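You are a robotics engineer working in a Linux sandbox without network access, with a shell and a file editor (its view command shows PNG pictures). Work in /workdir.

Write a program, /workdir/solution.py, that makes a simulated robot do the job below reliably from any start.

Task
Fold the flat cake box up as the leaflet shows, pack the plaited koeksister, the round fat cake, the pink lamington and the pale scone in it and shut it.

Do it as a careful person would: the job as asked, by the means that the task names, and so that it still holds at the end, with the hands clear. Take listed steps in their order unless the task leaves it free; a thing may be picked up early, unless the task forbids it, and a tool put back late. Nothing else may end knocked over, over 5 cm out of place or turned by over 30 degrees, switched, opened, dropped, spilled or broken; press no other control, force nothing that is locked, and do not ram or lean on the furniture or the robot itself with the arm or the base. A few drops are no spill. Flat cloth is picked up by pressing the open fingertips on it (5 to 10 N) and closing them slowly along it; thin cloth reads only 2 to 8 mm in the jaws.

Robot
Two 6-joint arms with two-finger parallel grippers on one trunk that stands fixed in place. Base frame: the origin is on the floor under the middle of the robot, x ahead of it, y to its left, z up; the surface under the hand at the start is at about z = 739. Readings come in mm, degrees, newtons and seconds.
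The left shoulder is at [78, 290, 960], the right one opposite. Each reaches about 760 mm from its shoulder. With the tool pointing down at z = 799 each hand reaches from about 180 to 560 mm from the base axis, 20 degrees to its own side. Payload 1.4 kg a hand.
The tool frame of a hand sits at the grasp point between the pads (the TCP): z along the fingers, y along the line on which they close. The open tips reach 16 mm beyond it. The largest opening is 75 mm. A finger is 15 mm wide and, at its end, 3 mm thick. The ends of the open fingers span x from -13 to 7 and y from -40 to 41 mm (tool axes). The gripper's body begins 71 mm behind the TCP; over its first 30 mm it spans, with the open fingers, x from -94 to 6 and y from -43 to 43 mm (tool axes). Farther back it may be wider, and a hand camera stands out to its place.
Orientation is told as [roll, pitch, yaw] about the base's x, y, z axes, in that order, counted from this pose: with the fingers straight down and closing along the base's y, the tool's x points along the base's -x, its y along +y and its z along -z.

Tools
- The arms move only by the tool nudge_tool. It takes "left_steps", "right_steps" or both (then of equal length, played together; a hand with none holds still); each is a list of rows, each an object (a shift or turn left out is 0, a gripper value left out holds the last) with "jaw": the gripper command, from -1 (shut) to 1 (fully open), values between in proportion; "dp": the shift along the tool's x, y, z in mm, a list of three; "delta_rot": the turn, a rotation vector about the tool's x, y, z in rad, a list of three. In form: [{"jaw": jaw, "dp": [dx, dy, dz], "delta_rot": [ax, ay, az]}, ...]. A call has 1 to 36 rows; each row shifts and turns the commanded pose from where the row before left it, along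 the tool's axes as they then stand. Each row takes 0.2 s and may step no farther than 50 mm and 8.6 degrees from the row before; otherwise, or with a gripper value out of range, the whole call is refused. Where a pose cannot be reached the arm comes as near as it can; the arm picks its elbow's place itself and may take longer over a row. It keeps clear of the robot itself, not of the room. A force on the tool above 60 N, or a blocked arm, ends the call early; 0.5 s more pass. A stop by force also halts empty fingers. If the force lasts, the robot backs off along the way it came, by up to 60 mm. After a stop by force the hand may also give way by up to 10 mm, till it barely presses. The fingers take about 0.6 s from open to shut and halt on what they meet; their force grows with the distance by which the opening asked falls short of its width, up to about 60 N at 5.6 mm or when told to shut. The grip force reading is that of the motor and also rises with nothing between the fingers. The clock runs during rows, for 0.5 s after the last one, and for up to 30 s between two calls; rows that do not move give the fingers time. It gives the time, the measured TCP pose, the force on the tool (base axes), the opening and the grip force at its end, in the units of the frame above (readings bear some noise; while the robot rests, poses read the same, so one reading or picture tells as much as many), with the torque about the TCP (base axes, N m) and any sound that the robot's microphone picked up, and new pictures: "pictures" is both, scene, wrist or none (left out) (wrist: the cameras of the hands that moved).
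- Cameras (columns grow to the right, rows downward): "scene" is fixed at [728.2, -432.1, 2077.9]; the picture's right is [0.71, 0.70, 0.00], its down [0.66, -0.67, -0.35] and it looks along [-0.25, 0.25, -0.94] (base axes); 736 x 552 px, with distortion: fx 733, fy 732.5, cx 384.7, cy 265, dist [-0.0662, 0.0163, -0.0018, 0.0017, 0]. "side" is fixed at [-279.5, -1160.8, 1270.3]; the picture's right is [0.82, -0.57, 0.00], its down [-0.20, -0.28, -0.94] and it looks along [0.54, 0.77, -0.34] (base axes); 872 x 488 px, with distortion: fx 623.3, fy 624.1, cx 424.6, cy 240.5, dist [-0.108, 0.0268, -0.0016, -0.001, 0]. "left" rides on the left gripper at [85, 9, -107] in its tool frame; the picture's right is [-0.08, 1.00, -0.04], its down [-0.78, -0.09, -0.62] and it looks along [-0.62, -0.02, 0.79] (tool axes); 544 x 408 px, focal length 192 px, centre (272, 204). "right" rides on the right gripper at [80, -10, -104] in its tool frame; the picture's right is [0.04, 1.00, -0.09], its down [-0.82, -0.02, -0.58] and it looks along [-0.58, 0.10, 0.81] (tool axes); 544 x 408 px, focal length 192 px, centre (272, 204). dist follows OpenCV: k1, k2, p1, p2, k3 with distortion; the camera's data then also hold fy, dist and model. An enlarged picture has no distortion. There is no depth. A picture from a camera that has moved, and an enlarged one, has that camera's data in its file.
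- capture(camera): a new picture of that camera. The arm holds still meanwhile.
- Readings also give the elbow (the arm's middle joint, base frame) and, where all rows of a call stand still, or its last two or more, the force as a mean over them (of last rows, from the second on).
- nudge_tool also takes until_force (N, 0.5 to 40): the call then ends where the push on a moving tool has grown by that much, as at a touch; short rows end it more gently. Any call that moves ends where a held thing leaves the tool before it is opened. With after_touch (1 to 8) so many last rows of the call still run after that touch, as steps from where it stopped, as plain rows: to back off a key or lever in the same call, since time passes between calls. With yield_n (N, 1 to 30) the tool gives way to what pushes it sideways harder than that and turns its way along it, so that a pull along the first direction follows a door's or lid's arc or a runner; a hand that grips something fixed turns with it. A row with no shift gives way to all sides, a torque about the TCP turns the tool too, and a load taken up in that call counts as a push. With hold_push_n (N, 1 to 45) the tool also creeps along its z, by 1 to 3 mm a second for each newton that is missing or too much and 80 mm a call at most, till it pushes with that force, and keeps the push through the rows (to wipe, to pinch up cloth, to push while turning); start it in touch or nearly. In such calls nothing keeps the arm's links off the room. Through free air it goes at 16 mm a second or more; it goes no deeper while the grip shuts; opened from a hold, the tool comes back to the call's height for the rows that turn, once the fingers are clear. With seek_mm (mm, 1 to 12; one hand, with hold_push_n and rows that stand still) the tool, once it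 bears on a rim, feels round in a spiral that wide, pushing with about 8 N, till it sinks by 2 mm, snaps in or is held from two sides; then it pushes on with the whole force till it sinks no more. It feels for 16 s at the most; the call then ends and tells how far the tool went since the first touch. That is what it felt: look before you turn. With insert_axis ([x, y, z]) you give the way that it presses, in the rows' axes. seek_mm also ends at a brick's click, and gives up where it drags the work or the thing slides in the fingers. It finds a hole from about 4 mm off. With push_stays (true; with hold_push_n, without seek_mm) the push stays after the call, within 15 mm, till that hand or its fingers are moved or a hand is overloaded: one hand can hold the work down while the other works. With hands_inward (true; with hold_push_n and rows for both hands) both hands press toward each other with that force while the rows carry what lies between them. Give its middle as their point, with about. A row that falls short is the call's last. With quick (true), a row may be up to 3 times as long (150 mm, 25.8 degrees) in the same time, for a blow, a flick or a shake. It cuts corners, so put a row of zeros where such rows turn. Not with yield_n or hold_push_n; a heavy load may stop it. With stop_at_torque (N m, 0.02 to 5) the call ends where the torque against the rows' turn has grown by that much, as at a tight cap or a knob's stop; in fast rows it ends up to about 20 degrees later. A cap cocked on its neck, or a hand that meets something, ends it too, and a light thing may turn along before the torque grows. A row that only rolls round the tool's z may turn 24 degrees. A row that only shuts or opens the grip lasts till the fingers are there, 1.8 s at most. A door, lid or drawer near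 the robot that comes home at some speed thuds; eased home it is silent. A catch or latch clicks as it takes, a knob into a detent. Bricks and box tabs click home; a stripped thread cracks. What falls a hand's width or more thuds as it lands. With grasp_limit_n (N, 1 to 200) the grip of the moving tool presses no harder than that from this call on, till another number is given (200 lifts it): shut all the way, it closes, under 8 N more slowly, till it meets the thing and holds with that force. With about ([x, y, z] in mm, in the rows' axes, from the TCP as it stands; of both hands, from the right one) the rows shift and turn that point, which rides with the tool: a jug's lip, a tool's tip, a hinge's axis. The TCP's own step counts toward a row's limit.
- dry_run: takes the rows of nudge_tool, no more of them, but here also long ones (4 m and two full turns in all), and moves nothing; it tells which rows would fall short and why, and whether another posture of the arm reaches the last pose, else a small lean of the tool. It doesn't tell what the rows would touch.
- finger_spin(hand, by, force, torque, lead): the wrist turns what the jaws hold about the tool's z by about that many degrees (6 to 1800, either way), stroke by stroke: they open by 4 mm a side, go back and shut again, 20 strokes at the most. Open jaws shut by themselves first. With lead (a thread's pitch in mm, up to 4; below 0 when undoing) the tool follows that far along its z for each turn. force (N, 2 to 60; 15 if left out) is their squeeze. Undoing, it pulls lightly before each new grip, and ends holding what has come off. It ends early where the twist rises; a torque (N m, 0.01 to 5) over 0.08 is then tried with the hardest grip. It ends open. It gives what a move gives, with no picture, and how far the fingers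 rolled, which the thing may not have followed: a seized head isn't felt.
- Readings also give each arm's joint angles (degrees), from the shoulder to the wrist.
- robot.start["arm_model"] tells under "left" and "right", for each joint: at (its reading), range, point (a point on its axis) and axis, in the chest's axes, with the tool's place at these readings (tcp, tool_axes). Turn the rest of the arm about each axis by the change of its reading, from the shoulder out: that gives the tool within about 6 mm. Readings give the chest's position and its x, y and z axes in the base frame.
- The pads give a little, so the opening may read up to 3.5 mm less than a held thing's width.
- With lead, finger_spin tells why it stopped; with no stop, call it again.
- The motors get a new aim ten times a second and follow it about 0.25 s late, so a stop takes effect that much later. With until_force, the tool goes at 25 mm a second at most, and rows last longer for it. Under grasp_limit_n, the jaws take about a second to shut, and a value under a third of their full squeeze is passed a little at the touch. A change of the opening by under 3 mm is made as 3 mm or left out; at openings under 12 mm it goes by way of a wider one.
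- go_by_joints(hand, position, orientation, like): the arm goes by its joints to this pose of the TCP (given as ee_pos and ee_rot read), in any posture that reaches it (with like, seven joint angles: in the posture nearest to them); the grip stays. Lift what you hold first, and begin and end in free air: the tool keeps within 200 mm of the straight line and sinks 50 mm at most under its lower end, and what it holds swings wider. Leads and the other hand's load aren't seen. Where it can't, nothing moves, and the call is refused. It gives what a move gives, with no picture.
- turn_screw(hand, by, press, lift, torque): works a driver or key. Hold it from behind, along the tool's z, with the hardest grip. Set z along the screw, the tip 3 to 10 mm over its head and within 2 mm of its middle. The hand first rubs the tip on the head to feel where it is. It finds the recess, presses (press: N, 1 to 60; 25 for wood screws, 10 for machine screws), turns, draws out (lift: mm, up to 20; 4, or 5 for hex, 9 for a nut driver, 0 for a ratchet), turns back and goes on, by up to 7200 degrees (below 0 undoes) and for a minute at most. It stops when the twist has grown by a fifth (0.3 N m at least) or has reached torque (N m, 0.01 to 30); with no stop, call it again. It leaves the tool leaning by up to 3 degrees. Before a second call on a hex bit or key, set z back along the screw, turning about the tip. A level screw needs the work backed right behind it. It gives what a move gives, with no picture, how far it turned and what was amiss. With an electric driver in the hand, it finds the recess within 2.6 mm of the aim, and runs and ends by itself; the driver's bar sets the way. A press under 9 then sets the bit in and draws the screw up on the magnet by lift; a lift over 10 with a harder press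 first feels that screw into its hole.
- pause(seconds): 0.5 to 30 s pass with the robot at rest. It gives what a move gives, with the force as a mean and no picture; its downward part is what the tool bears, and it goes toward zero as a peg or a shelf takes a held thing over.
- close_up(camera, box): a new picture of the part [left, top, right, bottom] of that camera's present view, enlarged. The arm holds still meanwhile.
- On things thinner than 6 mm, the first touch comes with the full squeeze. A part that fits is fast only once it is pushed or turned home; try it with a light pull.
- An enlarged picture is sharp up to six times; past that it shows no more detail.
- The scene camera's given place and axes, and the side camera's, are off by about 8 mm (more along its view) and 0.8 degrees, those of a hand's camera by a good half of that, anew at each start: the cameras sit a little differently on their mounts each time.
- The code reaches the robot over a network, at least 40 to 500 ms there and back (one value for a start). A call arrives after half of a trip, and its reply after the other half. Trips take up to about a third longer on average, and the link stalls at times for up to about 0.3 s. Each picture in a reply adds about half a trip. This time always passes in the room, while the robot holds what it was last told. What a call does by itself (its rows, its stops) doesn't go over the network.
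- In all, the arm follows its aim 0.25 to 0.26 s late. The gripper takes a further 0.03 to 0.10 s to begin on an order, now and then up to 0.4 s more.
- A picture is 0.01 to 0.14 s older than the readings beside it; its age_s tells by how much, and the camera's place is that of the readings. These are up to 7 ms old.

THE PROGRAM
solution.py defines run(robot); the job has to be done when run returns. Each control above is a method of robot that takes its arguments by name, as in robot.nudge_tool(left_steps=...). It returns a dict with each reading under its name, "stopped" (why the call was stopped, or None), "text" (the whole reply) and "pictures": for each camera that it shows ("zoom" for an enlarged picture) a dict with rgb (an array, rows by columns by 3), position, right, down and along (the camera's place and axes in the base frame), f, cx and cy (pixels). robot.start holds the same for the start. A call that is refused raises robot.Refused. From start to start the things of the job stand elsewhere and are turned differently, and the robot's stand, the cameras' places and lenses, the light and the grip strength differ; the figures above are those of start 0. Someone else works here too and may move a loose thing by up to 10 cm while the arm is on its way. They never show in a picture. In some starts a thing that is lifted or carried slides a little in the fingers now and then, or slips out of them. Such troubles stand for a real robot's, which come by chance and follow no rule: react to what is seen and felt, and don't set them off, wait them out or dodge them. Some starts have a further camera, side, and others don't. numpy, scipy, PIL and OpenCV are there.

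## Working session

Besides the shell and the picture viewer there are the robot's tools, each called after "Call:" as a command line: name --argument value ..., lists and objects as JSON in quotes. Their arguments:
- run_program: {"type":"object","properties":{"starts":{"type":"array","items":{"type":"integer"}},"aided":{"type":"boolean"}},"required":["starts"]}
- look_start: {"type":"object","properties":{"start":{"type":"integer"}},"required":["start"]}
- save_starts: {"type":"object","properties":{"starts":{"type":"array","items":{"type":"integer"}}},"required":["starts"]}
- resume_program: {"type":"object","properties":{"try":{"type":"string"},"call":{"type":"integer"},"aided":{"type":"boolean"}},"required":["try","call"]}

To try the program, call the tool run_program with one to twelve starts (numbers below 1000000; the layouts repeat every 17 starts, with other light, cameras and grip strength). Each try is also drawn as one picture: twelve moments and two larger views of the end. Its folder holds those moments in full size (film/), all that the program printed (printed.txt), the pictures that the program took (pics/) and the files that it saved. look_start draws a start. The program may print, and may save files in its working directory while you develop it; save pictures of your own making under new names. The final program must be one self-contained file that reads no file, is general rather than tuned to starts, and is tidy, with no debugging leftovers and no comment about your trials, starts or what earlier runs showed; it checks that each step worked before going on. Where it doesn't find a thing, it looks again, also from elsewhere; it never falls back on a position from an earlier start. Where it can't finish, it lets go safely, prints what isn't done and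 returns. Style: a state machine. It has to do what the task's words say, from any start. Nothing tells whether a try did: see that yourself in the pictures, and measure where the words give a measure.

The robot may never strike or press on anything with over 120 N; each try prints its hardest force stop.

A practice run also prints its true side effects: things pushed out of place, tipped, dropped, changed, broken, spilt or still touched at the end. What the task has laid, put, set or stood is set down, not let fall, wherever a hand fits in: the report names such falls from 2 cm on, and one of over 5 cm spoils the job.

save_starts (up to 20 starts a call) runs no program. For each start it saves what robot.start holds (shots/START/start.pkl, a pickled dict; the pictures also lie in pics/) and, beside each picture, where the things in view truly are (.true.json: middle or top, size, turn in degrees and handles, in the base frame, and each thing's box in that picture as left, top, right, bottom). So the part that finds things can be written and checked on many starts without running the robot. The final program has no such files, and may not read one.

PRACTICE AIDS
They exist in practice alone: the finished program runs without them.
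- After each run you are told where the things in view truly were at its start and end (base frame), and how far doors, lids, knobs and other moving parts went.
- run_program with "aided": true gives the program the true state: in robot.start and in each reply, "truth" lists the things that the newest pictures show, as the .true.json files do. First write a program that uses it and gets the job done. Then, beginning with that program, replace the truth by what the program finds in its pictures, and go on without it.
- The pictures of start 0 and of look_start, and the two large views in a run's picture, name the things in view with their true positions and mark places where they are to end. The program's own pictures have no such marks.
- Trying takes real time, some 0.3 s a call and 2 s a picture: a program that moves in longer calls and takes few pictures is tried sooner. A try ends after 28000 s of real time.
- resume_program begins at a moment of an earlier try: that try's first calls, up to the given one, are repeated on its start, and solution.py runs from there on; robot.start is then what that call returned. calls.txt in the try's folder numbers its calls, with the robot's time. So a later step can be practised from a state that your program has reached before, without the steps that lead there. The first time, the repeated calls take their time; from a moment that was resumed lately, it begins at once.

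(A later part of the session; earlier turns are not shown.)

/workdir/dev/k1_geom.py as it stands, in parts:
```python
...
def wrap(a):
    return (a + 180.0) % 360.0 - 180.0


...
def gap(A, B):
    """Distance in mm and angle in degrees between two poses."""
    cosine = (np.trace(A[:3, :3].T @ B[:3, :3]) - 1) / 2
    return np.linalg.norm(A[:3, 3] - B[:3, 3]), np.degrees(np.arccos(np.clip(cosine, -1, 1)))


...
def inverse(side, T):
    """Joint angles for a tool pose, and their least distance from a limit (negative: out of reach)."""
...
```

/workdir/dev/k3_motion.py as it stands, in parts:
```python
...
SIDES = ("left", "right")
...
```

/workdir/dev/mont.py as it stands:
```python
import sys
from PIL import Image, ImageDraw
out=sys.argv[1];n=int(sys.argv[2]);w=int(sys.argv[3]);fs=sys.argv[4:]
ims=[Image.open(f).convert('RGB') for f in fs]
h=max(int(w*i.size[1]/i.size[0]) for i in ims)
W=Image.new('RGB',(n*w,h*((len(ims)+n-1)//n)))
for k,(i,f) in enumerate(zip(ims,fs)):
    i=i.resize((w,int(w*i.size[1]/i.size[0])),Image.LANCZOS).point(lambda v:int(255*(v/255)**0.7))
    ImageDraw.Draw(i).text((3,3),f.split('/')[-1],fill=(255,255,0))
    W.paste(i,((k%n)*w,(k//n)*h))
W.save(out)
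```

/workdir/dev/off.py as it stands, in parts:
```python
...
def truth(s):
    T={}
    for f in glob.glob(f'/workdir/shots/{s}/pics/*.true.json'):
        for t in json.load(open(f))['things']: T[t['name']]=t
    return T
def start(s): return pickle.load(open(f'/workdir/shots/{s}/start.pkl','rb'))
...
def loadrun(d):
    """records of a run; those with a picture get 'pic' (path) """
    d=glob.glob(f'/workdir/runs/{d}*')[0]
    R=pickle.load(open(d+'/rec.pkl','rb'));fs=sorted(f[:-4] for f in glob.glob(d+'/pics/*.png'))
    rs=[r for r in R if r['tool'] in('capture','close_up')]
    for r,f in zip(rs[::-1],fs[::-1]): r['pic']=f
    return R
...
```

```bash
cd /workdir && cat dev/k2_vision.py; cat dev/p1.py dev/e7.py dev/dbg.py dev/x4.py dev/mk.sh dev/lg.sh dev/off.py
```

```text
# ---------------------------------------------------------------- the box

# Box frame: origin on the table under the middle of the bottom, y toward the front wall, x along that wall.
CARD = 3.0
SIDE_X, WALL_Y, EAR_Y, HEIGHT = 86.5, 81.5, 78.3, 51.0
LID_X, LID_Y, FLAP_Y = 82.3, -132.7, -284.6


def box_panels():
    """Each panel's parent, hinge point, hinge axis and outline in the flat blank."""
    def both(half):
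        return half + [(-x, y) for x, y in reversed(half)]

    panels = {
        "bottom": (None, (0, 0), X, both([(SIDE_X, -WALL_Y), (SIDE_X, WALL_Y)])),
        "front": ("bottom", (0, WALL_Y), X, both([(87.5, WALL_Y), (87.5, 132.5)])),
        "top": ("front", (0, 132.5), X, both([(83.5, 132.5), (83.5, 139.3)])),
        "inner": ("top", (0, 139.3), X, both([(83.5, 139.3), (80.3, 188), (64.3, 188), (62.5, 190.8), (31.5, 190.8),
                                              (29.6, 188)])),
        "back": ("bottom", (0, -WALL_Y), -X, both([(86.2, LID_Y), (86.2, -WALL_Y)])),
        "lid": ("back", (0, LID_Y), -X, both([(LID_X, FLAP_Y), (LID_X, LID_Y)])),
        "flap": ("lid", (0, FLAP_Y), -X, both([(65.5, -326.5), (77, FLAP_Y)])),
    }
    halves = {
        "side": ("bottom", (SIDE_X, 0), -Y, [(SIDE_X, -EAR_Y), (137.2, -EAR_Y), (137.2, EAR_Y), (SIDE_X, EAR_Y)]),
        "front ear": ("side", (0, EAR_Y), X, [(89, EAR_Y), (135.1, EAR_Y), (135.1, 118.2), (125, 137.8), (89, 137.8)]),
        "back ear": ("side", (0, -EAR_Y), -X, [(89.3, -135.7), (125, -135.7), (135.1, -115.7), (135.1, -EAR_Y),
                                               (89.3, -EAR_Y)]),
        "wing": ("lid", (LID_X, 0), -Y, [(LID_X, -277.2), (124.5, -261), (124.5, -185), (116, -168.6), (107.6, -155.4),
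                                         (99, -145.2), (90.4, -139.7), (LID_X, -138)]),
    }
    for name, (parent, point, axis, outline) in halves.items():
        for sign, tag in ((1, "far "), (-1, "near ")):
            panels[tag + name] = (tag + parent if parent == "side" else parent, (sign * point[0], point[1]),
                                  axis * (1, sign, 1), [(sign * x, y) for x, y in outline][::sign])
    return {name: (parent, np.array([*point, CARD / 2]), axis, np.array(outline, float))
            for name, (parent, point, axis, outline) in panels.items()}


PANELS = box_panels()
SLOTS = [np.array([(a, 72.8), (a, 77.2), (a + 36, 77.2), (a + 36, 72.8)]) for a in (29.3, -65.3)]


def panel_poses(folds):
    """Where each panel of the flat blank goes in the box frame, for creases folded by these angles."""
    poses = {}
    for name, (parent, point, axis, _) in PANELS.items():
        poses[name] = poses[parent] if parent else np.eye(4)
        if folds.get(name):
            poses[name] = poses[name] @ about(point, axis, folds[name])
    return poses


def lifted(points, z):
    return np.c_[points, np.broadcast_to(z, len(points))]


def outline_samples(outline, step):
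    """Points along an outline that runs counter-clockwise, with their outward normals."""
    points, normals = [], []
    for a, b in zip(outline, np.roll(outline, -1, 0)):
        count = int(np.linalg.norm(b - a) / step)
        for s in (np.arange(count) + 0.5) / max(count, 1):
            points.append(a + s * (b - a))
            normals.append(unit([b[1] - a[1], a[0] - b[0]]))
    return np.array(points), np.array(normals)


def within(outline, points):
    a, b = outline[:, None], np.roll(outline, -1, 0)[:, None]
    spans = (a[..., 1] > points[:, 1]) != (b[..., 1] > points[:, 1])
    x = a[..., 0] + (points[:, 1] - a[..., 1]) * (b[..., 0] - a[..., 0]) / (b[..., 1] - a[..., 1] + 1e-12)
    return (spans & (points[:, 0] < x)).sum(0) % 2 == 1


def blank_rim(step=4.0):
    """Points on the outer edge of the flat blank, with their outward normals."""
    points, normals = map(np.concatenate, zip(*(outline_samples(panel[3], step) for panel in PANELS.values())))
    free = np.ones(len(points), bool)
    for panel, out in itertools.product(PANELS.values(), (1.0, 4.0, 8.0)):
        free &= ~within(panel[3], points + out * normals)
    return points[free], normals[free]


RIM, RIM_NORMALS = blank_rim()


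# ---------------------------------------------------------------- pictures

EDGE_BIAS = 0.25


class View:
    """A picture with its camera model; pose takes camera axes (right, down, along) to the room."""

    def __init__(self, picture):
        self.rgb = np.asarray(picture["rgb"], np.float32)
        self.focal = np.array([picture["f"], picture.get("fy", picture["f"])], float)
        self.centre = np.array([picture["cx"], picture["cy"]], float) - 0.5
        self.distortion = np.array(picture.get("dist", np.zeros(5)), float)
        axes = Rotation.from_matrix(np.array([picture[k] for k in ("right", "down", "along")]).T).as_matrix()
        self.told = pose(axes, picture["position"])
        self.pose = self.told

    def project(self, points, camera=None):
        p = apply(inv(self.pose if camera is None else camera), points)
        depth = np.maximum(p[..., 2], 1.0)
        x, y = p[..., 0] / depth, p[..., 1] / depth
        if self.distortion.any():
            k1, k2, p1, p2, k3 = self.distortion
            r = np.minimum(x * x + y * y, 1.6)
            gain = 1 + k1 * r + k2 * r ** 2 + k3 * r ** 3
            x, y = x * gain + 2 * p1 * x * y + p2 * (r + 2 * x * x), y * gain + p1 * (r + 2 * y * y) + 2 * p2 * x * y
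        return np.stack([x, y], -1) * self.focal + self.centre

    def rays(self, pixels):
        flat = ((np.asarray(pixels, float) - self.centre) / self.focal).reshape(-1, 1, 2)
        flat = cv2.undistortPoints(flat, np.eye(3), self.distortion).reshape(-1, 2)
        return unit(lifted(flat, 1.0)) @ self.pose[:3, :3].T

    def on_level(self, pixels, z):
        rays = self.rays(pixels)
        return self.pose[:3, 3] + rays * ((z - self.pose[2, 3]) / np.minimum(rays[:, 2:], -1e-3))

    def shows(self, pixels, margin=2):
        size = np.array(self.rgb.shape[1::-1])
        return ((pixels >= margin) & (pixels <= size - 1 - margin)).all(-1)

    def sample(self, pixels, image=None):
        grid = np.clip(pixels, -9, 9999).astype(np.float32)
        grid = grid[None] if grid.ndim == 2 else grid
        values = cv2.remap(self.rgb if image is None else image, grid[..., 0], grid[..., 1], cv2.INTER_LINEAR)
        return values[0] if np.ndim(pixels) == 2 else values


def chroma(rgb):
    """Redness and blueness against green, whatever the brightness."""
    logs = np.log(np.asarray(rgb, np.float32) + 6.0)
    return np.stack([logs[..., 0] - logs[..., 1], logs[..., 2] - logs[..., 1]], -1)


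def plan_view(view, z, low, high, cell):
    """The picture laid onto a level, rows along x and columns along y, and where it has any content."""
    x, y = np.meshgrid(np.arange(low[0], high[0], cell), np.arange(low[1], high[1], cell), indexing="ij")
    pixels = view.project(np.stack([x, y, np.full(x.shape, z)], -1))
    return view.sample(pixels), view.shows(pixels)


def search_blank(view, z):
    """Rough pose of the flat blank on the level z, and how well it matches (1 at best)."""
    cell, half, low = 4.0, 90, np.array([-300.0, -1000.0])
    rgb, shown = plan_view(view, z, low, (1150, 700), cell)
    tint = chroma(cv2.GaussianBlur(rgb, (0, 0), 0.8))
    table = shown & (tint[..., 0] < -0.06)
    card = shown & (tint[..., 0] > 0.02) & (tint[..., 1] < -0.1)
    x, y = np.meshgrid(*[np.arange(-half, half + 1) * cell] * 2, indexing="ij")
    shape = np.any([within(p[3], np.c_[x.ravel(), y.ravel()]) for p in PANELS.values()], 0).reshape(x.shape)
    shape = ndimage.binary_closing(shape)
    inner = (shape & ~ndimage.binary_erosion(shape, iterations=8)).astype(np.float32)
    outer = (ndimage.binary_dilation(shape, iterations=5) & ~shape).astype(np.float32)
    pattern, signed = inner / inner.sum() - outer / outer.sum(), card.astype(np.float32) - table
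    best = (-1.0, None)
    for angle in range(0, 360, 3):
        turned = cv2.warpAffine(pattern, cv2.getRotationMatrix2D((half, half), angle, 1), pattern.shape)
        _, score, _, (column, row) = cv2.minMaxLoc(cv2.matchTemplate(signed, turned, cv2.TM_CCORR))
        if score / 2 > best[0]:
            best = (score / 2, pose(turn(Z, angle), [*(low + cell * (np.array([row, column]) + half)), z]))
    return best[1], best[0]


def card_tint(view, pixels):
    """The card's chroma in this picture, from pixels most of which should lie on it."""
    tint = chroma(view.sample(pixels))[view.shows(pixels)]
    tint = tint[(tint[:, 0] > -0.03) & (tint[:, 0] - tint[:, 1] > 0.12)]
    if len(tint) < 10:
        return np.array([0.17, -0.22])
    warmth = tint[:, 0] - tint[:, 1]
    return np.median(tint[warmth > 0.7 * np.percentile(warmth, 80)], 0)


def card_and_table(tint, card):
    """Which of these chromas are card, and which the green table."""
    warm = tint[..., 0] - tint[..., 1] > max(0.55 * (card[0] - card[1]), card[0] - card[1] - 0.2)
    return warm & (tint[..., 0] > card[0] - 0.14), tint[..., 0] < min(card[0] - 0.26, -0.05)


def align_roughly(view, camera, pivot):
    """Turn the camera (posed in the box frame) about the pivot till the blank's outline fits best."""
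    tint = chroma(cv2.GaussianBlur(view.rgb, (0, 0), 1.0))
    card, table = card_and_table(tint, card_tint(view, view.project(lifted(RIM - 35 * RIM_NORMALS, CARD), camera)))
    signed = cv2.GaussianBlur(card.astype(np.float32) - table, (0, 0), 2.0)
    inner, outer = (lifted(RIM[::3] + out * RIM_NORMALS[::3], CARD) for out in (-5, 5))
    trials = [pose(p=pivot) @ small_pose(np.r_[0, 0, 0, angles]) @ pose(p=-pivot) @ camera
              for angles in itertools.product(np.arange(-8, 8.1, 2), repeat=3)]
    return max(trials, key=lambda trial: (view.sample(view.project(inner, trial), signed)
                                          - view.sample(view.project(outer, trial), signed)).sum())


def rim_matches(view, camera, reach):
    """Where the flat blank's edge shows, near where the camera (posed in the box frame) expects it."""
    facing = ((camera[:2, 3] - RIM) * RIM_NORMALS).sum(1) > 0
    points = lifted(RIM, np.where(facing, 0.0, CARD))
    pixels = view.project(points, camera)
    along = unit(view.project(points + lifted(RIM_NORMALS[:, ::-1] * (-1, 1), 0.0), camera) - pixels)
    normals = along[:, ::-1] * (-1, 1)
    offsets = np.arange(-reach - 4, reach + 4.1, 0.5)
    lines = pixels[:, None] + offsets[:, None] * normals[:, None]
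    rgb, shown = view.sample(lines), view.shows(lines, 1)
    tint = chroma(ndimage.uniform_filter1d(rgb, 5, axis=1))
    reference = card_tint(view, view.project(lifted(RIM - 25 * RIM_NORMALS, CARD), camera))
    card, table = (shown & kind for kind in card_and_table(tint, reference))
    step = np.where(card[:, :-10] & table[:, 10:], tint[:, :-10, 0] - tint[:, 10:, 0], 0.0)
    slope = -ndimage.gaussian_filter1d(2 * rgb[..., 0] - rgb[..., 1], 1.6, axis=1, order=1)[:, 5:-5]
    best = np.clip(np.argmax(slope * (step > 0.18), 1), 1, slope.shape[1] - 2)
    rows = np.arange(len(points))
    a, b, c = slope[rows, best - 1], slope[rows, best], slope[rows, best + 1]
    good = (step[rows, best] > 0.18) & (b >= a) & (b >= c) & (b > 1)
    found = offsets[best + 5] + EDGE_BIAS + 0.25 * (a - c) / np.minimum(a - 2 * b + c, -1e-6)
    return points[good], (pixels + found[:, None] * normals)[good], normals[good]


def fit_camera_to_blank(view, camera, reaches=(14, 8, 4, 3)):
    """The camera's pose in the box frame, from a rough one, and the edge points that agree with it."""
    for reach in reaches:
        points, pixels, normals = rim_matches(view, camera, reach)
        if len(points) < 30:
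            return None, None

        def misses(v):
            return np.r_[((view.project(points, camera @ small_pose(v)) - pixels) * normals).sum(1), v / 40]

        fit = least_squares(misses, np.zeros(6), loss="soft_l1" if reach > 6 else "cauchy", f_scale=reach / 6)
        camera = camera @ small_pose(fit.x)
    good = np.abs(fit.fun[:-6]) < 1.2
    return camera, (points[good], pixels[good], normals[good])

HG={'near side':((-86.5,0),180,50.7),'far side':((86.5,0),0,50.7),'near wing':((-82.3,-222),180,42.2),'far wing':((82.3,-222),0,42.2),'flap':((0,-284.6),270,41.9),'top':((0,132.5),90,55.5),'front':((0,81.5),90,52.5)}
def pinch(arm,name,back,top=30,a=13,w0=75,shut=0,limit=10,push=22,lean=None,pitch=0,clear=45,shots=0):
    B=true_box();hinge,out,b=HG[name]
    o=heading(out);ax=cross(o,Z);R0=attitude(back,pitch);sg=np.sign(R0[:,1]@o);hinge=np.array([*hinge,3.0])
    if lean is None: lean=-np.degrees(3.3/(w0-8))
    def hand(w,ang,push=0):
        part=TIP-[0,sg*w/2,0]
        return arm.pushing(B@placed(turn(ax,ang)@R0,hinge-a*o-(push>0)*3*Z,part),[0,0,-push],part)
    def mv(sp,op,path,**k): rig.move(sp,op,**{arm.side:path},**k)
    H=hand(w0,lean)
    mv(45,w0,joint_path(arm,H@pose(p=(0,0,-clear)),B[2,3]+clear+16),grasp_limit_n=200)
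    mv(20,w0,[H,hand(w0,lean,.1),hand(w0,lean,push)],rest=1)
    for k in range(6):
        w=arm.width
        mv(20,shut,[hand(max(shut,w-8),lean,push)],rest=3,grasp_limit_n=limit)
        if w-arm.width<0.5 or rig.reply[arm.side+'_grasp_force']>0.65*limit: break
    mv(30,shut,[hand(arm.width,t,push) for t in [lean+1.5,*np.arange(top,lean+4,-7)[::-1]]])
    if shots: snap('side',(*hinge[:2],30),300)
    w=75
    mv(30,w,[hand(arm.width,top,push/2),hand(w,top*.7,4),hand(w,lean+8,0),hand(w,lean+8)@pose(p=(0,0,-clear))],grasp_limit_n=200)
def bend(arm,name,back,to,first=-20,pitch=0,hold=0,shots=0,now=None,r=14,push=4):
    B=true_box();hinge,out,b=HG[name];now=true_folds()[name] if now is None else now
    o=heading(out);ax=cross(o,Z);R0=attitude(back,pitch);sg=np.sign(R0[:,1]@o);hinge=np.array([*hinge,1.5])
    first=max(first,now-90);spread=b*sind(90+first-now);w=spread+20
    def hand(ang,off=0,r=r,push=0):
        return arm.pushing(B@placed(turn(ax,ang)@R0,hinge,TIP+[0,-sg*off,r]),[0,0,-push])
    def mv(sp,op,path,**k): rig.move(sp,op,**{arm.side:path},**k)
    mv(45,w,joint_path(arm,hand(first,spread/2,b+20),B[2,3]+80)+[hand(first,spread/2)],grasp_limit_n=200)
    mv(6,0,[hand(first)],rest=4,grasp_limit_n=30)
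    mv(20,0,[hand(t,push=push) for t in np.linspace(first,to-90,8)],rest=1)
    for k in range(0,hold,30): rig.call('pause',seconds=min(30,hold-k))
    if shots: snap('side',(*hinge[:2],30),300)
    e=max(first,0.6*(to-14)-85)
    mv(20,0,[hand(t) for t in np.linspace(to-90,e,6)[1:]])
    mv(20,50,[hand(e)]*3+[hand(e,0,b+25)],grasp_limit_n=200)
def lift(arm,name,back,until=36):
    b=HG[name][2]
    for k in range(7):
        f=true_folds();now=f.get(name,0)+(f['inner'] if name=='top' else 0)
        if now>until: return now
        a=13 if now<8 else min(28,75-10-b*cosd(now));a=min(a,66-b*cosd(now))
        pinch(arm,name,back,a=a,w0=min(75,a+b*cosd(now)+10),clear=b*sind(now)+30)
def drag(arm,to,back=180):
    for k in range(2):
        B=true_box();H=placed(attitude(back),(0,-50,3))
        if k==0: rig.move(45,75,right=joint_path(arm,shifted(B@H,25*Z),790))
        rig.move(20,right=[B@H,arm.pushing(B@H,[0,0,-6])])
        f=2.5*unit(to[:3,3]-B[:3,3])
        rig.move(15,right=[arm.pushing(blend(B,to,s)@H,f+[0,0,-6]) for s in (.25,.5,.75,1)],rest=2)
        rig.move(20,right=[shifted(arm.pose,30*Z)])
def main(robot):
    setup(robot);B=true_box()
    L,R=rig.left,rig.right
    rig.move(45,0,left=joint_path(L,placed(attitude(180),[300,330,960]),900))
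    drag(R,pose(p=(345,-220,B[2,3])))
    lift(R,'flap',180,27)
    for k in range(3): bend(R,'flap',180,100,-30)
    for h in (5,25,60,120): log('hold',h);bend(R,'flap',180,100,-30,hold=h)
    for k in range(3): rig.call('pause',seconds=30);log('P',true_folds())
    lift(R,'far side',270,30)
    bend(R,'far side',270,148,-22,shots=1)
    for k in range(2): rig.call('pause',seconds=30);log('P',true_folds())
    snap()

import pickle as _pk
np.set_printoptions(suppress=True, linewidth=200, precision=1)
_LOG=[];_REC=[];_TRUTH={}
def log(*a):
    _LOG.append(' '.join(str(x) for x in a))
def flush():
    open('log.txt','w').write('\n'.join(_LOG)+'\n');_pk.dump(_REC,open('rec.pkl','wb'))
_SHORT={'front wall':'front','wall top':'top','inner wall':'inner','back wall':'back','lid':'lid','lid flap':'flap','right side':'near side','left side':'far side','right front ear':'near front ear','left front ear':'far front ear','right back ear':'near back ear','left back ear':'far back ear','right lid wing':'near wing','left lid wing':'far wing'}
_AB={'near side':'nS','far side':'fS','near front ear':'nFE','far front ear':'fFE','near back ear':'nBE','far back ear':'fBE','front':'F','top':'T','inner':'I','back':'B','lid':'L','near wing':'nW','far wing':'fW','flap':'Fl'}
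_call0=Rig.call
_N=[0]
def true_box():
    b=_TRUTH['flat cake box'];return pose(turn(Z,b['yaw']-180),np.array(b['centre'])-[0,0,1.5])
def true_folds(): return {v:_TRUTH['flat cake box '+k]['now'] for k,v in _SHORT.items() if 'flat cake box '+k in _TRUTH}
def _call(self,tool,**kw):
    r=_call0(self,tool,**kw);_N[0]+=1
    tr={t['name']:t for t in (r.get('truth') or [])};_TRUTH.update(tr)
    _REC.append(dict(n=_N[0],tool=tool,kw={k:v for k,v in kw.items() if 'steps' not in k},truth=tr,text=r['text'],read={s:a.reading for s,a in self.arms.items()},true={s:a.pose for s,a in self.arms.items()},cmd={s:a.command for s,a in self.arms.items()},rows={k:v for k,v in kw.items() if "steps" in k},force={s:a.force for s,a in self.arms.items()},width={s:a.width for s,a in self.arms.items()}))
    if tool not in('capture','close_up'):
        s=f"#{_N[0]} t{r['t']:.0f}"
        B=true_box() if 'flat cake box' in _TRUTH else getattr(self,'dbg_box',np.eye(4))
        for h,a in self.arms.items():
            if h+'_steps' in kw or kw.get('hand')==h: s+=f" {h[0]}{apply(inv(B)@a.pose,TIP)} F{(a.force@B[:3,:3]).round().astype(int)} w{a.width:.1f} g{r[h+'_grasp_force']:.0f}"
        if 'flat cake box' in tr:
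            b=tr['flat cake box'];s+=f" |box {b['centre'][0]:.0f},{b['centre'][1]:.0f},{b['centre'][2]:.0f} y{wrap(b['yaw']-180):.0f}"+(f" TILT{b['tilt']}" if b.get('tilt') else '')
        f={v:tr['flat cake box '+k]['now'] for k,v in _SHORT.items() if 'flat cake box '+k in tr}
        s+=' '+' '.join(f"{a}{f[k]:.0f}" for k,a in _AB.items() if k in f and abs(f[k])>0.5)
        if r['stopped']: s+=' STOP:'+str(r['stopped'])[:40]
        for l in r['text'].split('\n'):
            if 'sound' in l or 'heard' in l or 'short' in l: s+=' !'+l[:80]
        log(' '.join(s.split()).replace('[ ','['))
    return r
Rig.call=_call
def run(robot):
    import traceback
    _TRUTH.update({t['name']:t for t in (robot.start.get('truth') or [])})
    try: main(robot)
    except Exception: log(traceback.format_exc());print(traceback.format_exc()[-300:])
    finally: flush()
CAL={4:{'left':[-0.0004, 0.0348, 0.3041, -1.2733, 0.8955, 1.1917, 0.1279, -0.0123, -0.1614, -0.0587, -0.3336, 0.1451, -0.076, 0.2448, -0.1339, 0.0053, -1.3276, 1.373, -0.7446, 1.6158, 0.3404, -0.4543],
'right':[-0.0248, -0.575, 0.6659, -0.386, 0.2843, 1.0133, -0.3387, 0.3587, 0.3837, 0.4984, -0.1175, 0.1507, -0.0766, -0.1927, 0.5087, -0.1278, -0.3714, -0.0834, 1.0538, -0.0093, 0.3278, -0.7176]}}
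def setup(robot,s=4):
    global rig
    rig=Rig(robot)
    for h in SIDES: rig.arms[h].set_errors(np.array(CAL[s][h]))
    return rig
def snap(cam='side',at=(0,0,30),size=420):
    if cam not in _CAMS: _CAMS[cam]=View(rig.robot.start['pictures'][cam]) if cam in rig.robot.start['pictures'] else rig.look(cam)
    v=_CAMS[cam];p=apply(true_box(),at);c=v.project(p);h=size/2*v.focal[0]/np.linalg.norm(p-v.pose[:3,3]);S=np.array(v.rgb.shape[1::-1]);d=h*S/S[0]
    c=np.clip(c,d,S-d);return rig.look(cam,np.r_[c-d,c+d])
_CAMS={}
#!/bin/bash
# dev/mk.sh exp.py : build solution.py from library + debug hooks + experiment (defines main(robot))
cd /workdir; cat dev/k[0-9]*_*.py dev/dbg.py "$@" > solution.py; python3 -m py_compile solution.py
#!/bin/bash
cd /workdir; cat $(dev/last.sh)/log.txt | sed -E 's/ t[0-9]+ / /; s/,7[34][0-9] y/ y/; s/\|box /|/'
import glob,json,pickle,time,sys,os
for _f in sorted(glob.glob('/workdir/dev/k[0-9]*_*.py')): exec(compile(open(_f).read(),_f,'exec'))
from PIL import Image
np.set_printoptions(suppress=True,linewidth=170,precision=2)
def loadpic(p):
    c=json.load(open(p+'.json'));c['rgb']=np.array(Image.open(p+'.png').convert('RGB'));return c
def truth(s):
    T={}
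    for f in glob.glob(f'/workdir/shots/{s}/pics/*.true.json'):
        for t in json.load(open(f))['things']: T[t['name']]=t
    return T
def start(s): return pickle.load(open(f'/workdir/shots/{s}/start.pkl','rb'))
def montage(ims,n,w,out='/workdir/pics/m.png',g=0.75):
    ims=[cv2.resize(np.clip(i,0,255).astype(np.uint8),(w,int(w*i.shape[0]/i.shape[1])),interpolation=cv2.INTER_AREA) for i in ims]
    h=max(i.shape[0] for i in ims);W=np.zeros((h*((len(ims)+n-1)//n),n*w,3),np.uint8)
    for k,i in enumerate(ims): W[(k//n)*h:(k//n)*h+i.shape[0],(k%n)*w:(k%n+1)*w]=i
    Image.fromarray((255*(W/255)**g).astype(np.uint8)).save(out)
def loadrun(d):
    """records of a run; those with a picture get 'pic' (path) """
    d=glob.glob(f'/workdir/runs/{d}*')[0]
    R=pickle.load(open(d+'/rec.pkl','rb'));fs=sorted(f[:-4] for f in glob.glob(d+'/pics/*.png'))
    rs=[r for r in R if r['tool'] in('capture','close_up')]
    for r,f in zip(rs[::-1],fs[::-1]): r['pic']=f
    return R
def tbox(b): return pose(turn(Z,b['yaw']-180),np.array(b['centre'])-[0,0,1.5])
```

View /workdir/start0/pics/000_scene.png

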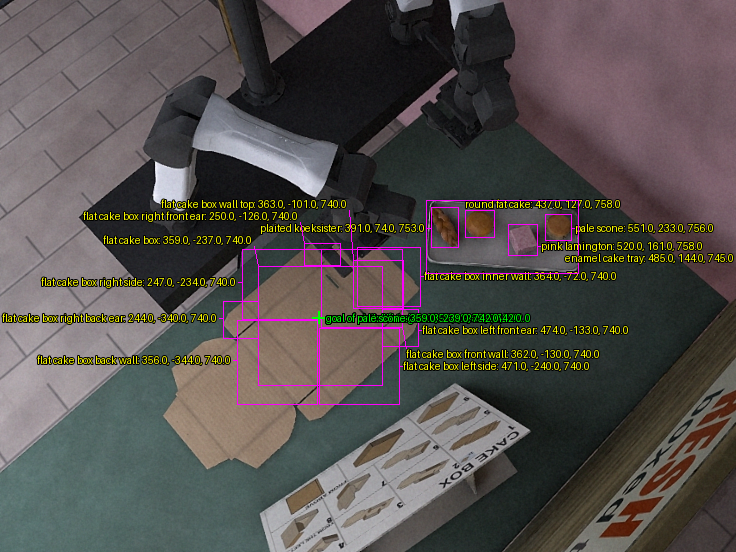

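View /workdir/start0/pics/000_side.png

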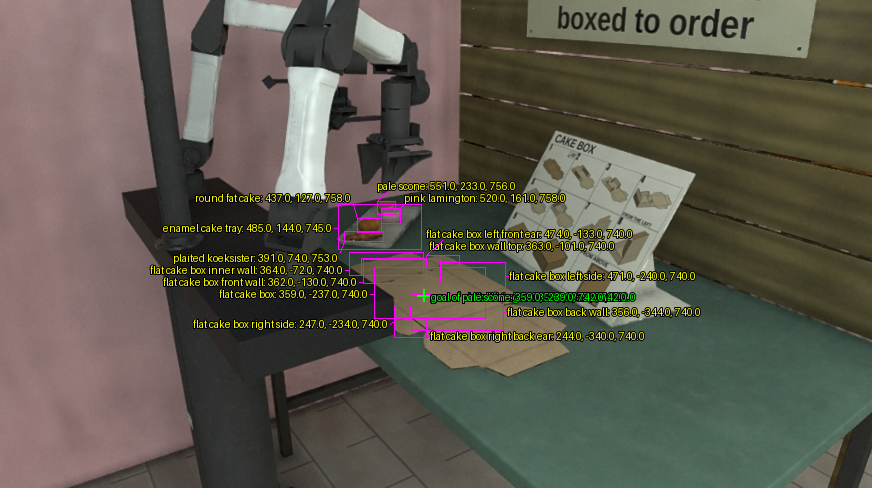

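```bash
cd /workdir && ls runs pics; python3 - <<'E'
exec(open('dev/off.py').read())
T=truth(4)
for k,v in T.items(): print(k,{a:b for a,b in v.items() if a not in('name','box')})
E
```

```text
pics:
all_scene.png
m.png
m2.png

runs:
002_start14
003_start0
004_start16
004_start4
005_start11
006_start4
007_start4
008_start4
009_start4
010_start4
011_start4
012_start4
013_start4
014_start4
015_start4
016_start4
017_start4
018_start4
019_start4
020_start4
021_start4
flat cake box {'centre': [428.0, -132.0, 735.0], 'size': [173.0, 163.0, 3.0], 'yaw': -179.0, 'tilt': 0, 'foot_top_z': [734.0, 737.0]}
plaited koeksister {'centre': [394.0, 350.0, 748.0], 'size': [86.0, 30.0, 20.0], 'yaw': -134.0, 'tilt': 0, 'foot_top_z': [738.0, 758.0]}
flat cake box inside {'top': [428.0, -134.0, 737.0], 'size': [146.0, 126.0], 'yaw': -179.0}
round fat cake {'centre': [446.0, 316.0, 752.0], 'size': [55.0, 55.0, 28.0], 'yaw': 173.0, 'tilt': 0, 'foot_top_z': [738.0, 766.0]}
pink lamington {'centre': [529.0, 281.0, 751.0], 'size': [43.0, 37.0, 26.0], 'yaw': 37.0, 'tilt': 0, 'foot_top_z': [738.0, 765.0]}
pale scone {'centre': [607.0, 281.0, 752.0], 'size': [49.0, 49.0, 28.0], 'yaw': 91.0, 'tilt': 0, 'foot_top_z': [738.0, 766.0]}
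flat cake box right front ear {'centre': [314.0, -28.0, 735.0], 'handles': [[317.0, -5.0, 735.0]], 'moves': 'turns', 'axis': [1.0, 0.03, 0.0], 'pivot': [314.0, -57.0, 735.0], 'now': -0.0, 'shut_open': [90.0, 0.0]}
flat cake box right side {'centre': [316.0, -135.0, 735.0], 'moves': 'turns', 'axis': [-0.03, 1.0, 0.0], 'pivot': [342.0, -134.0, 735.0], 'now': 0.0, 'shut_open': [90.0, 0.0]}
flat cake box front wall {'centre': [425.0, -25.0, 735.0], 'moves': 'turns', 'axis': [1.0, 0.03, 0.0], 'pivot': [426.0, -51.0, 735.0], 'now': -0.0, 'shut_open': [90.0, 0.0]}
flat cake box wall top {'centre': [425.0, 4.0, 735.0], 'moves': 'turns', 'axis': [1.0, 0.03, 0.0], 'pivot': [425.0, 0.0, 735.0], 'now': -0.0, 'shut_open': [90.0, 0.0]}
flat cake box inner wall {'centre': [424.0, 32.0, 735.0], 'handles': [[424.0, 49.0, 735.0]], 'moves': 'turns', 'axis': [1.0, 0.03, 0.0], 'pivot': [425.0, 7.0, 735.0], 'now': -0.0, 'shut_open': [90.0, 0.0]}
flat cake box right back ear {'centre': [319.0, -242.0, 735.0], 'handles': [[324.0, -264.0, 735.0]], 'moves': 'turns', 'axis': [-1.0, -0.03, 0.0], 'pivot': [318.0, -213.0, 735.0], 'now': 0.0, 'shut_open': [90.0, 0.0]}
flat cake box back wall {'centre': [431.0, -239.0, 735.0], 'moves': 'turns', 'axis': [-1.0, -0.03, 0.0], 'pivot': [430.0, -214.0, 735.0], 'now': -0.0, 'shut_open': [90.0, 0.0]}
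flat cake box left front ear {'centre': [537.0, -22.0, 735.0], 'handles': [[527.0, 1.0, 735.0]], 'moves': 'turns', 'axis': [1.0, 0.03, 0.0], 'pivot': [539.0, -51.0, 735.0], 'now': -0.0, 'shut_open': [90.0, 0.0]}
flat cake box left side {'centre': [540.0, -129.0, 735.0], 'moves': 'turns', 'axis': [0.03, -1.0, 0.0], 'pivot': [515.0, -130.0, 735.0], 'now': 0.0, 'shut_open': [90.0, 0.0]}
enamel cake tray {'centre': [509.0, 306.0, 740.0], 'size': [125.0, 336.0, 12.0], 'yaw': -106.0, 'tilt': 0, 'foot_top_z': [734.0, 746.0]}
```

```bash
cd /workdir && ls runs/002_start14/pics runs/003_start0/pics | head -40; cat runs/021_start4/log.txt | tail -30 | cut -c1-160
```

```text
runs/002_start14/pics:
000_left.json
000_left.png
000_right.json
000_right.png
000_scene.json
000_scene.png
000_side.json
000_side.png
001_zoom.json
001_zoom.png
002_zoom.json
002_zoom.png
003_zoom.json
003_zoom.png
004_zoom.json
004_zoom.png
005_zoom.json
005_zoom.png
007_scene.json
007_scene.png
008_zoom.json
008_zoom.png
009_zoom.json
009_zoom.png
010_zoom.json
010_zoom.png

runs/003_start0/pics:
000_left.json
000_left.png
000_right.json
000_right.png
000_scene.json
000_scene.png
000_side.json
000_side.png
069_right.json
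069_right.png
070_zoom.json
#86 t466 r[109.8 1.8 47.3] F[-13 -3 0] w75.1 g0 |box 271,-9,735 y43 fS16
#87 t468 r[108.5 2.1 -2.1] F[-1 1 21] w74.5 g0 |box 271,-9,735 y43 fS16
#88 t470 r[104.2 3.8 -1.7] F[5 1 21] w64.9 g19 |box 272,-8,735 y42 fS16
#89 t472 r[90.1 2.3 12. ] F[-1 2 23] w58.1 g10 |box 272,-8,735 y42 fS59
#90 t474 r[100.5 -1.7 44.8] F[-3 0 -4] w75.1 g0 |box 271,-8,735 y43 fS26
#91 t475 r[105.9 0.6 54.4] F[-6 -1 -1] w75.1 g0 |box 271,-8,735 y43 fS26
#92 t478 r[106.1 1.8 -2.2] F[3 2 21] w74.8 g0 |box 271,-8,735 y43 fS26
#93 t480 r[101. 4.3 -1.9] F[-2 1 20] w63.9 g14 |box 272,-8,735 y42 fS26
#94 t481 r[85.9 4.9 11.4] F[-1 0 22] w53.4 g10 |box 272,-8,735 y42 fS72
#95 t484 r[97.2 3. 55.7] F[-9 -2 0] w75.1 g0 |box 272,-8,735 y42 fS33
Traceback (most recent call last):
  File "solution.py", line 711, in run
    try: main(robot)
         ~~~~^^^^^^^
  File "solution.py", line 786, in main
    bend(R,'far side',270,148,-22,shots=1)
    ~~~~^^^^^^^^^^^^^^^^^^^^^^^^^^^^^^^^^^
  File "solution.py", line 753, in bend
    mv(45,w,joint_path(arm,hand(first,spread/2,b+20),B[2,3]+80)+[hand(first,spread/2)],grasp_limit_n=200)
    ~~^^^^^^^^^^^^^^^^^^^^^^^^^^^^^^^^^^^^^^^^^^^^^^^^^^^^^^^^^^^^^^^^^^^^^^^^^^^^^^^^^^^^^^^^^^^^^^^^^^^
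  File "solution.py", line 752, in mv
    def mv(sp,op,path,**k): rig.move(sp,op,**{arm.side:path},**k)
                            ~~~~~~~~^^^^^^^^^^^^^^^^^^^^^^^^^^^^^
  File "solution.py", line 541, in move
    paths = {side: [self.arms[side].to_reading(T) for T in np.reshape(path, (-1, 4, 4))]
                    ~~~~~~~~~~~~~~~~~~~~~~~~~~^^^
  File "solution.py", line 494, in to_reading
    raise Trouble("the %s arm can't reach %s" % (self.side, true[:3, 3].round()))
<run_path>.Trouble: the right arm can't reach [345.  49. 814.]
```

```bash
cd /workdir && python3 dev/mont.py pics/m.png 2 800 runs/002_start14/pics/00[1-4]_zoom.png
```

```text
(no output)
```

View /workdir/pics/m.png

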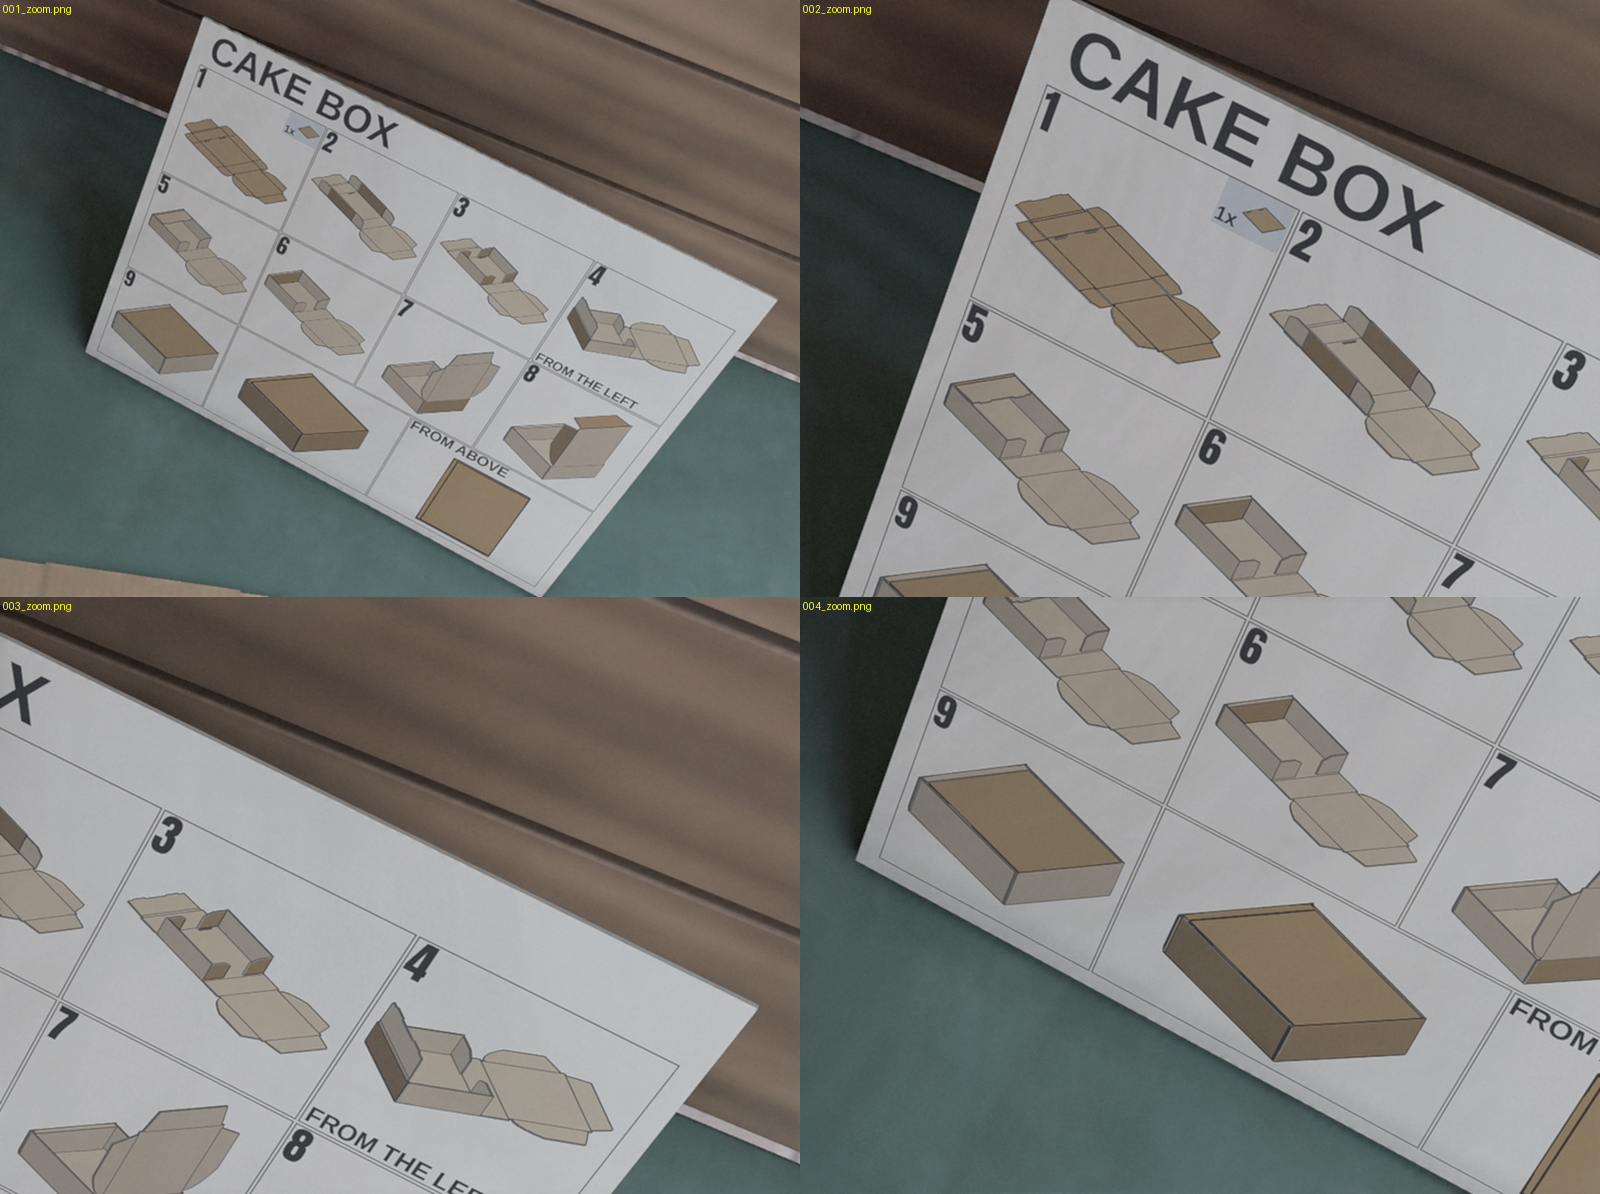

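```bash
cd /workdir && ls -la --time-style=full-iso runs/004_start16 runs/004_start4 | head -30; python3 - <<'E'
exec(open('dev/off.py').read())
for s in range(17):
    S=start(s);p=S['pictures'];b=truth(s)['flat cake box'];t=truth(s)['enamel cake tray']
    print(s,np.round(p['scene']['position']),round(p['scene']['f']),p['scene']['rgb'].shape[:2],'side' in p, p['right']['rgb'].shape[:2],round(p['right']['f']),b['centre'],round(wrap(b['yaw']-180)),t['centre'][:2],t['size'][:2],t['yaw'])
for d in ('004_start16','004_start4','005','021'):
    try: R=loadrun(d)
    except Exception as e: print(d,e);continue
    for h in SIDES:
        L=[]
        for a,b,c in zip(R,R[1:],R[2:]):
            if b['tool']=='nudge_tool' and 'cmd' in b and gap(a['read'][h],b['read'][h])[0]>20 and b['read'][h][2,3]>790:
                q=inverse(h,b['read'][h])[0];L.append(inverse(h,c['cmd'][h])[0]-q)
        if len(L)>3: L=np.array(L);print(d,h,len(L),np.percentile(L,15,axis=0),np.percentile(L,85,axis=0))
E
```

```text
runs/004_start16:
total 1868
drwxr-xr-x  4 agent agent    4096 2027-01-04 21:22:12.134830109 +0000 .
drwxr-xr-x 23 agent agent    4096 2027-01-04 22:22:12.890981982 +0000 ..
-rw-r--r--  1 agent agent    2152 1970-01-01 00:00:00.000000000 +0000 calls.txt
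drwxr-xr-x  2 agent agent    4096 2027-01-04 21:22:12.118830108 +0000 film
-rw-r--r--  1 agent agent 1456379 1970-01-01 00:00:00.000000000 +0000 film.png
-rw-r--r--  1 agent agent    3693 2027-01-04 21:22:05.699071461 +0000 log.txt
drwxr-xr-x  2 agent agent    4096 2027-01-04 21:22:04.833782942 +0000 pics
-rw-r--r--  1 agent agent       0 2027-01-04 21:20:04.399667271 +0000 printed.txt
-rw-r--r--  1 agent agent  405083 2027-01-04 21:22:05.699644221 +0000 rec.pkl
-rw-r--r--  1 agent agent   23198 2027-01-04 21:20:04.143114367 +0000 solution.py

runs/004_start4:
total 1760
drwxr-xr-x  4 agent agent    4096 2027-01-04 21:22:07.330829906 +0000 .
drwxr-xr-x 23 agent agent    4096 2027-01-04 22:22:12.890981982 +0000 ..
-rw-r--r--  1 agent agent    2150 1970-01-01 00:00:00.000000000 +0000 calls.txt
drwxr-xr-x  2 agent agent    4096 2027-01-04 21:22:07.318829905 +0000 film
-rw-r--r--  1 agent agent 1343383 1970-01-01 00:00:00.000000000 +0000 film.png
-rw-r--r--  1 agent agent    3671 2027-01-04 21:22:01.368351303 +0000 log.txt
drwxr-xr-x  2 agent agent    4096 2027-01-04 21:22:00.664371060 +0000 pics
-rw-r--r--  1 agent agent       0 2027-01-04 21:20:03.990824704 +0000 printed.txt
-rw-r--r--  1 agent agent  406211 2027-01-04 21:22:01.368887894 +0000 rec.pkl
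-rw-r--r--  1 agent agent   23198 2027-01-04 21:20:03.721006275 +0000 solution.py
0 [ 728. -432. 2078.] 733 (552, 736) True (408, 544) 192 [359.0, -237.0, 740.0] -2 [485.0, 144.0] [134.0, 297.0] -49.0Traceback (most recent call last):
  File "<stdin>", line 3, in <module>
KeyError: 'enamel cake tray'
```

```bash
cd /workdir && python3 - <<'E'
exec(open('dev/off.py').read())
for s in range(17):
    S=start(s);p=S['pictures'];T=truth(s);b=T['flat cake box'];t=T.get('enamel cake tray')
    print(s,np.round(p['scene']['position']),round(p['scene']['f']),p['scene']['rgb'].shape[:2],'side' in p, p['right']['rgb'].shape[:2],round(p['right']['f']),b['centre'],round(wrap(b['yaw']-180)),t and (t['centre'][:2],t['yaw']))
for d in ('004_start16','004_start4','005','021'):
    try: R=loadrun(d)
    except Exception as e: print(d,e);continue
    for h in SIDES:
        L=[]
        for a,b,c in zip(R,R[1:],R[2:]):
            if b['tool']=='nudge_tool' and 'cmd' in b and gap(a['read'][h],b['read'][h])[0]>20 and b['read'][h][2,3]>790:
                q=inverse(h,b['read'][h])[0];L.append(inverse(h,c['cmd'][h])[0]-q)
        if len(L)>3: L=np.array(L);print(d,h,len(L),np.percentile(L,15,axis=0),np.percentile(L,85,axis=0))
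E
```

```text
0 [ 728. -432. 2078.] 733 (552, 736) True (408, 544) 192 [359.0, -237.0, 740.0] -2 ([485.0, 144.0], -49.0)
1 [ 662. -356. 1803.] 629 (552, 736) True (408, 544) 193 [426.0, -342.0, 749.0] 8 None
2 [ 292. -503. 1866.] 617 (552, 736) True (408, 544) 169 [440.0, -336.0, 746.0] 20 None
3 [ 603.  -59. 1914.] 483 (552, 736) True (408, 544) 178 [473.0, -204.0, 741.0] -27 None
4 [ 473. -211. 1807.] 435 (552, 736) True (408, 544) 179 [428.0, -132.0, 735.0] 1 ([509.0, 306.0], -106.0)
5 [ 442. -275. 1876.] 537 (552, 736) True (408, 544) 193 [360.0, -262.0, 742.0] -6 None
6 [ 288. -308. 1835.] 520 (552, 736) True (408, 544) 191 [411.0, -185.0, 751.0] -4 None
7 [ 555.   58. 1847.] 443 (552, 736) True (408, 544) 188 [411.0, -175.0, 743.0] 9 None
8 [ 283. -229. 1922.] 640 (552, 736) True (408, 544) 188 [509.0, -290.0, 742.0] -26 None
9 [  -4.  349. 2111.] 665 (552, 736) True (408, 544) 191 [323.0, -163.0, 738.0] -5 None
10 [ 230. -438. 1831.] 499 (552, 736) True (408, 544) 197 [457.0, -255.0, 748.0] -6 ([556.0, 208.0], 79.0)
11 [ 728.  -87. 1826.] 636 (552, 736) True (408, 544) 166 [319.0, -180.0, 744.0] -6 None
12 [ 290.  181. 1781.] 675 (552, 736) True (408, 544) 176 [463.0, -175.0, 735.0] 17 None
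13 [ 651. -136. 1796.] 554 (552, 736) True (408, 544) 192 [406.0, -145.0, 741.0] 22 ([439.0, 239.0], 60.0)
14 [ 255.  -78. 1813.] 690 (552, 736) True (408, 544) 157 [435.0, -64.0, 751.0] 13 None
15 [ 210. -198. 1831.] 507 (552, 736) True (408, 544) 161 [467.0, -192.0, 750.0] -36 ([409.0, 232.0], 3.0)
16 [ 148. -383. 1766.] 555 (552, 736) True (408, 544) 193 [425.0, -161.0, 744.0] -10 ([413.0, 222.0], 43.0)
021 right 10 [-0.14 -0.27 -1.    0.32 -0.4  -0.28] [ 0.01  0.91 -0.41  0.61  0.41  0.02]
```

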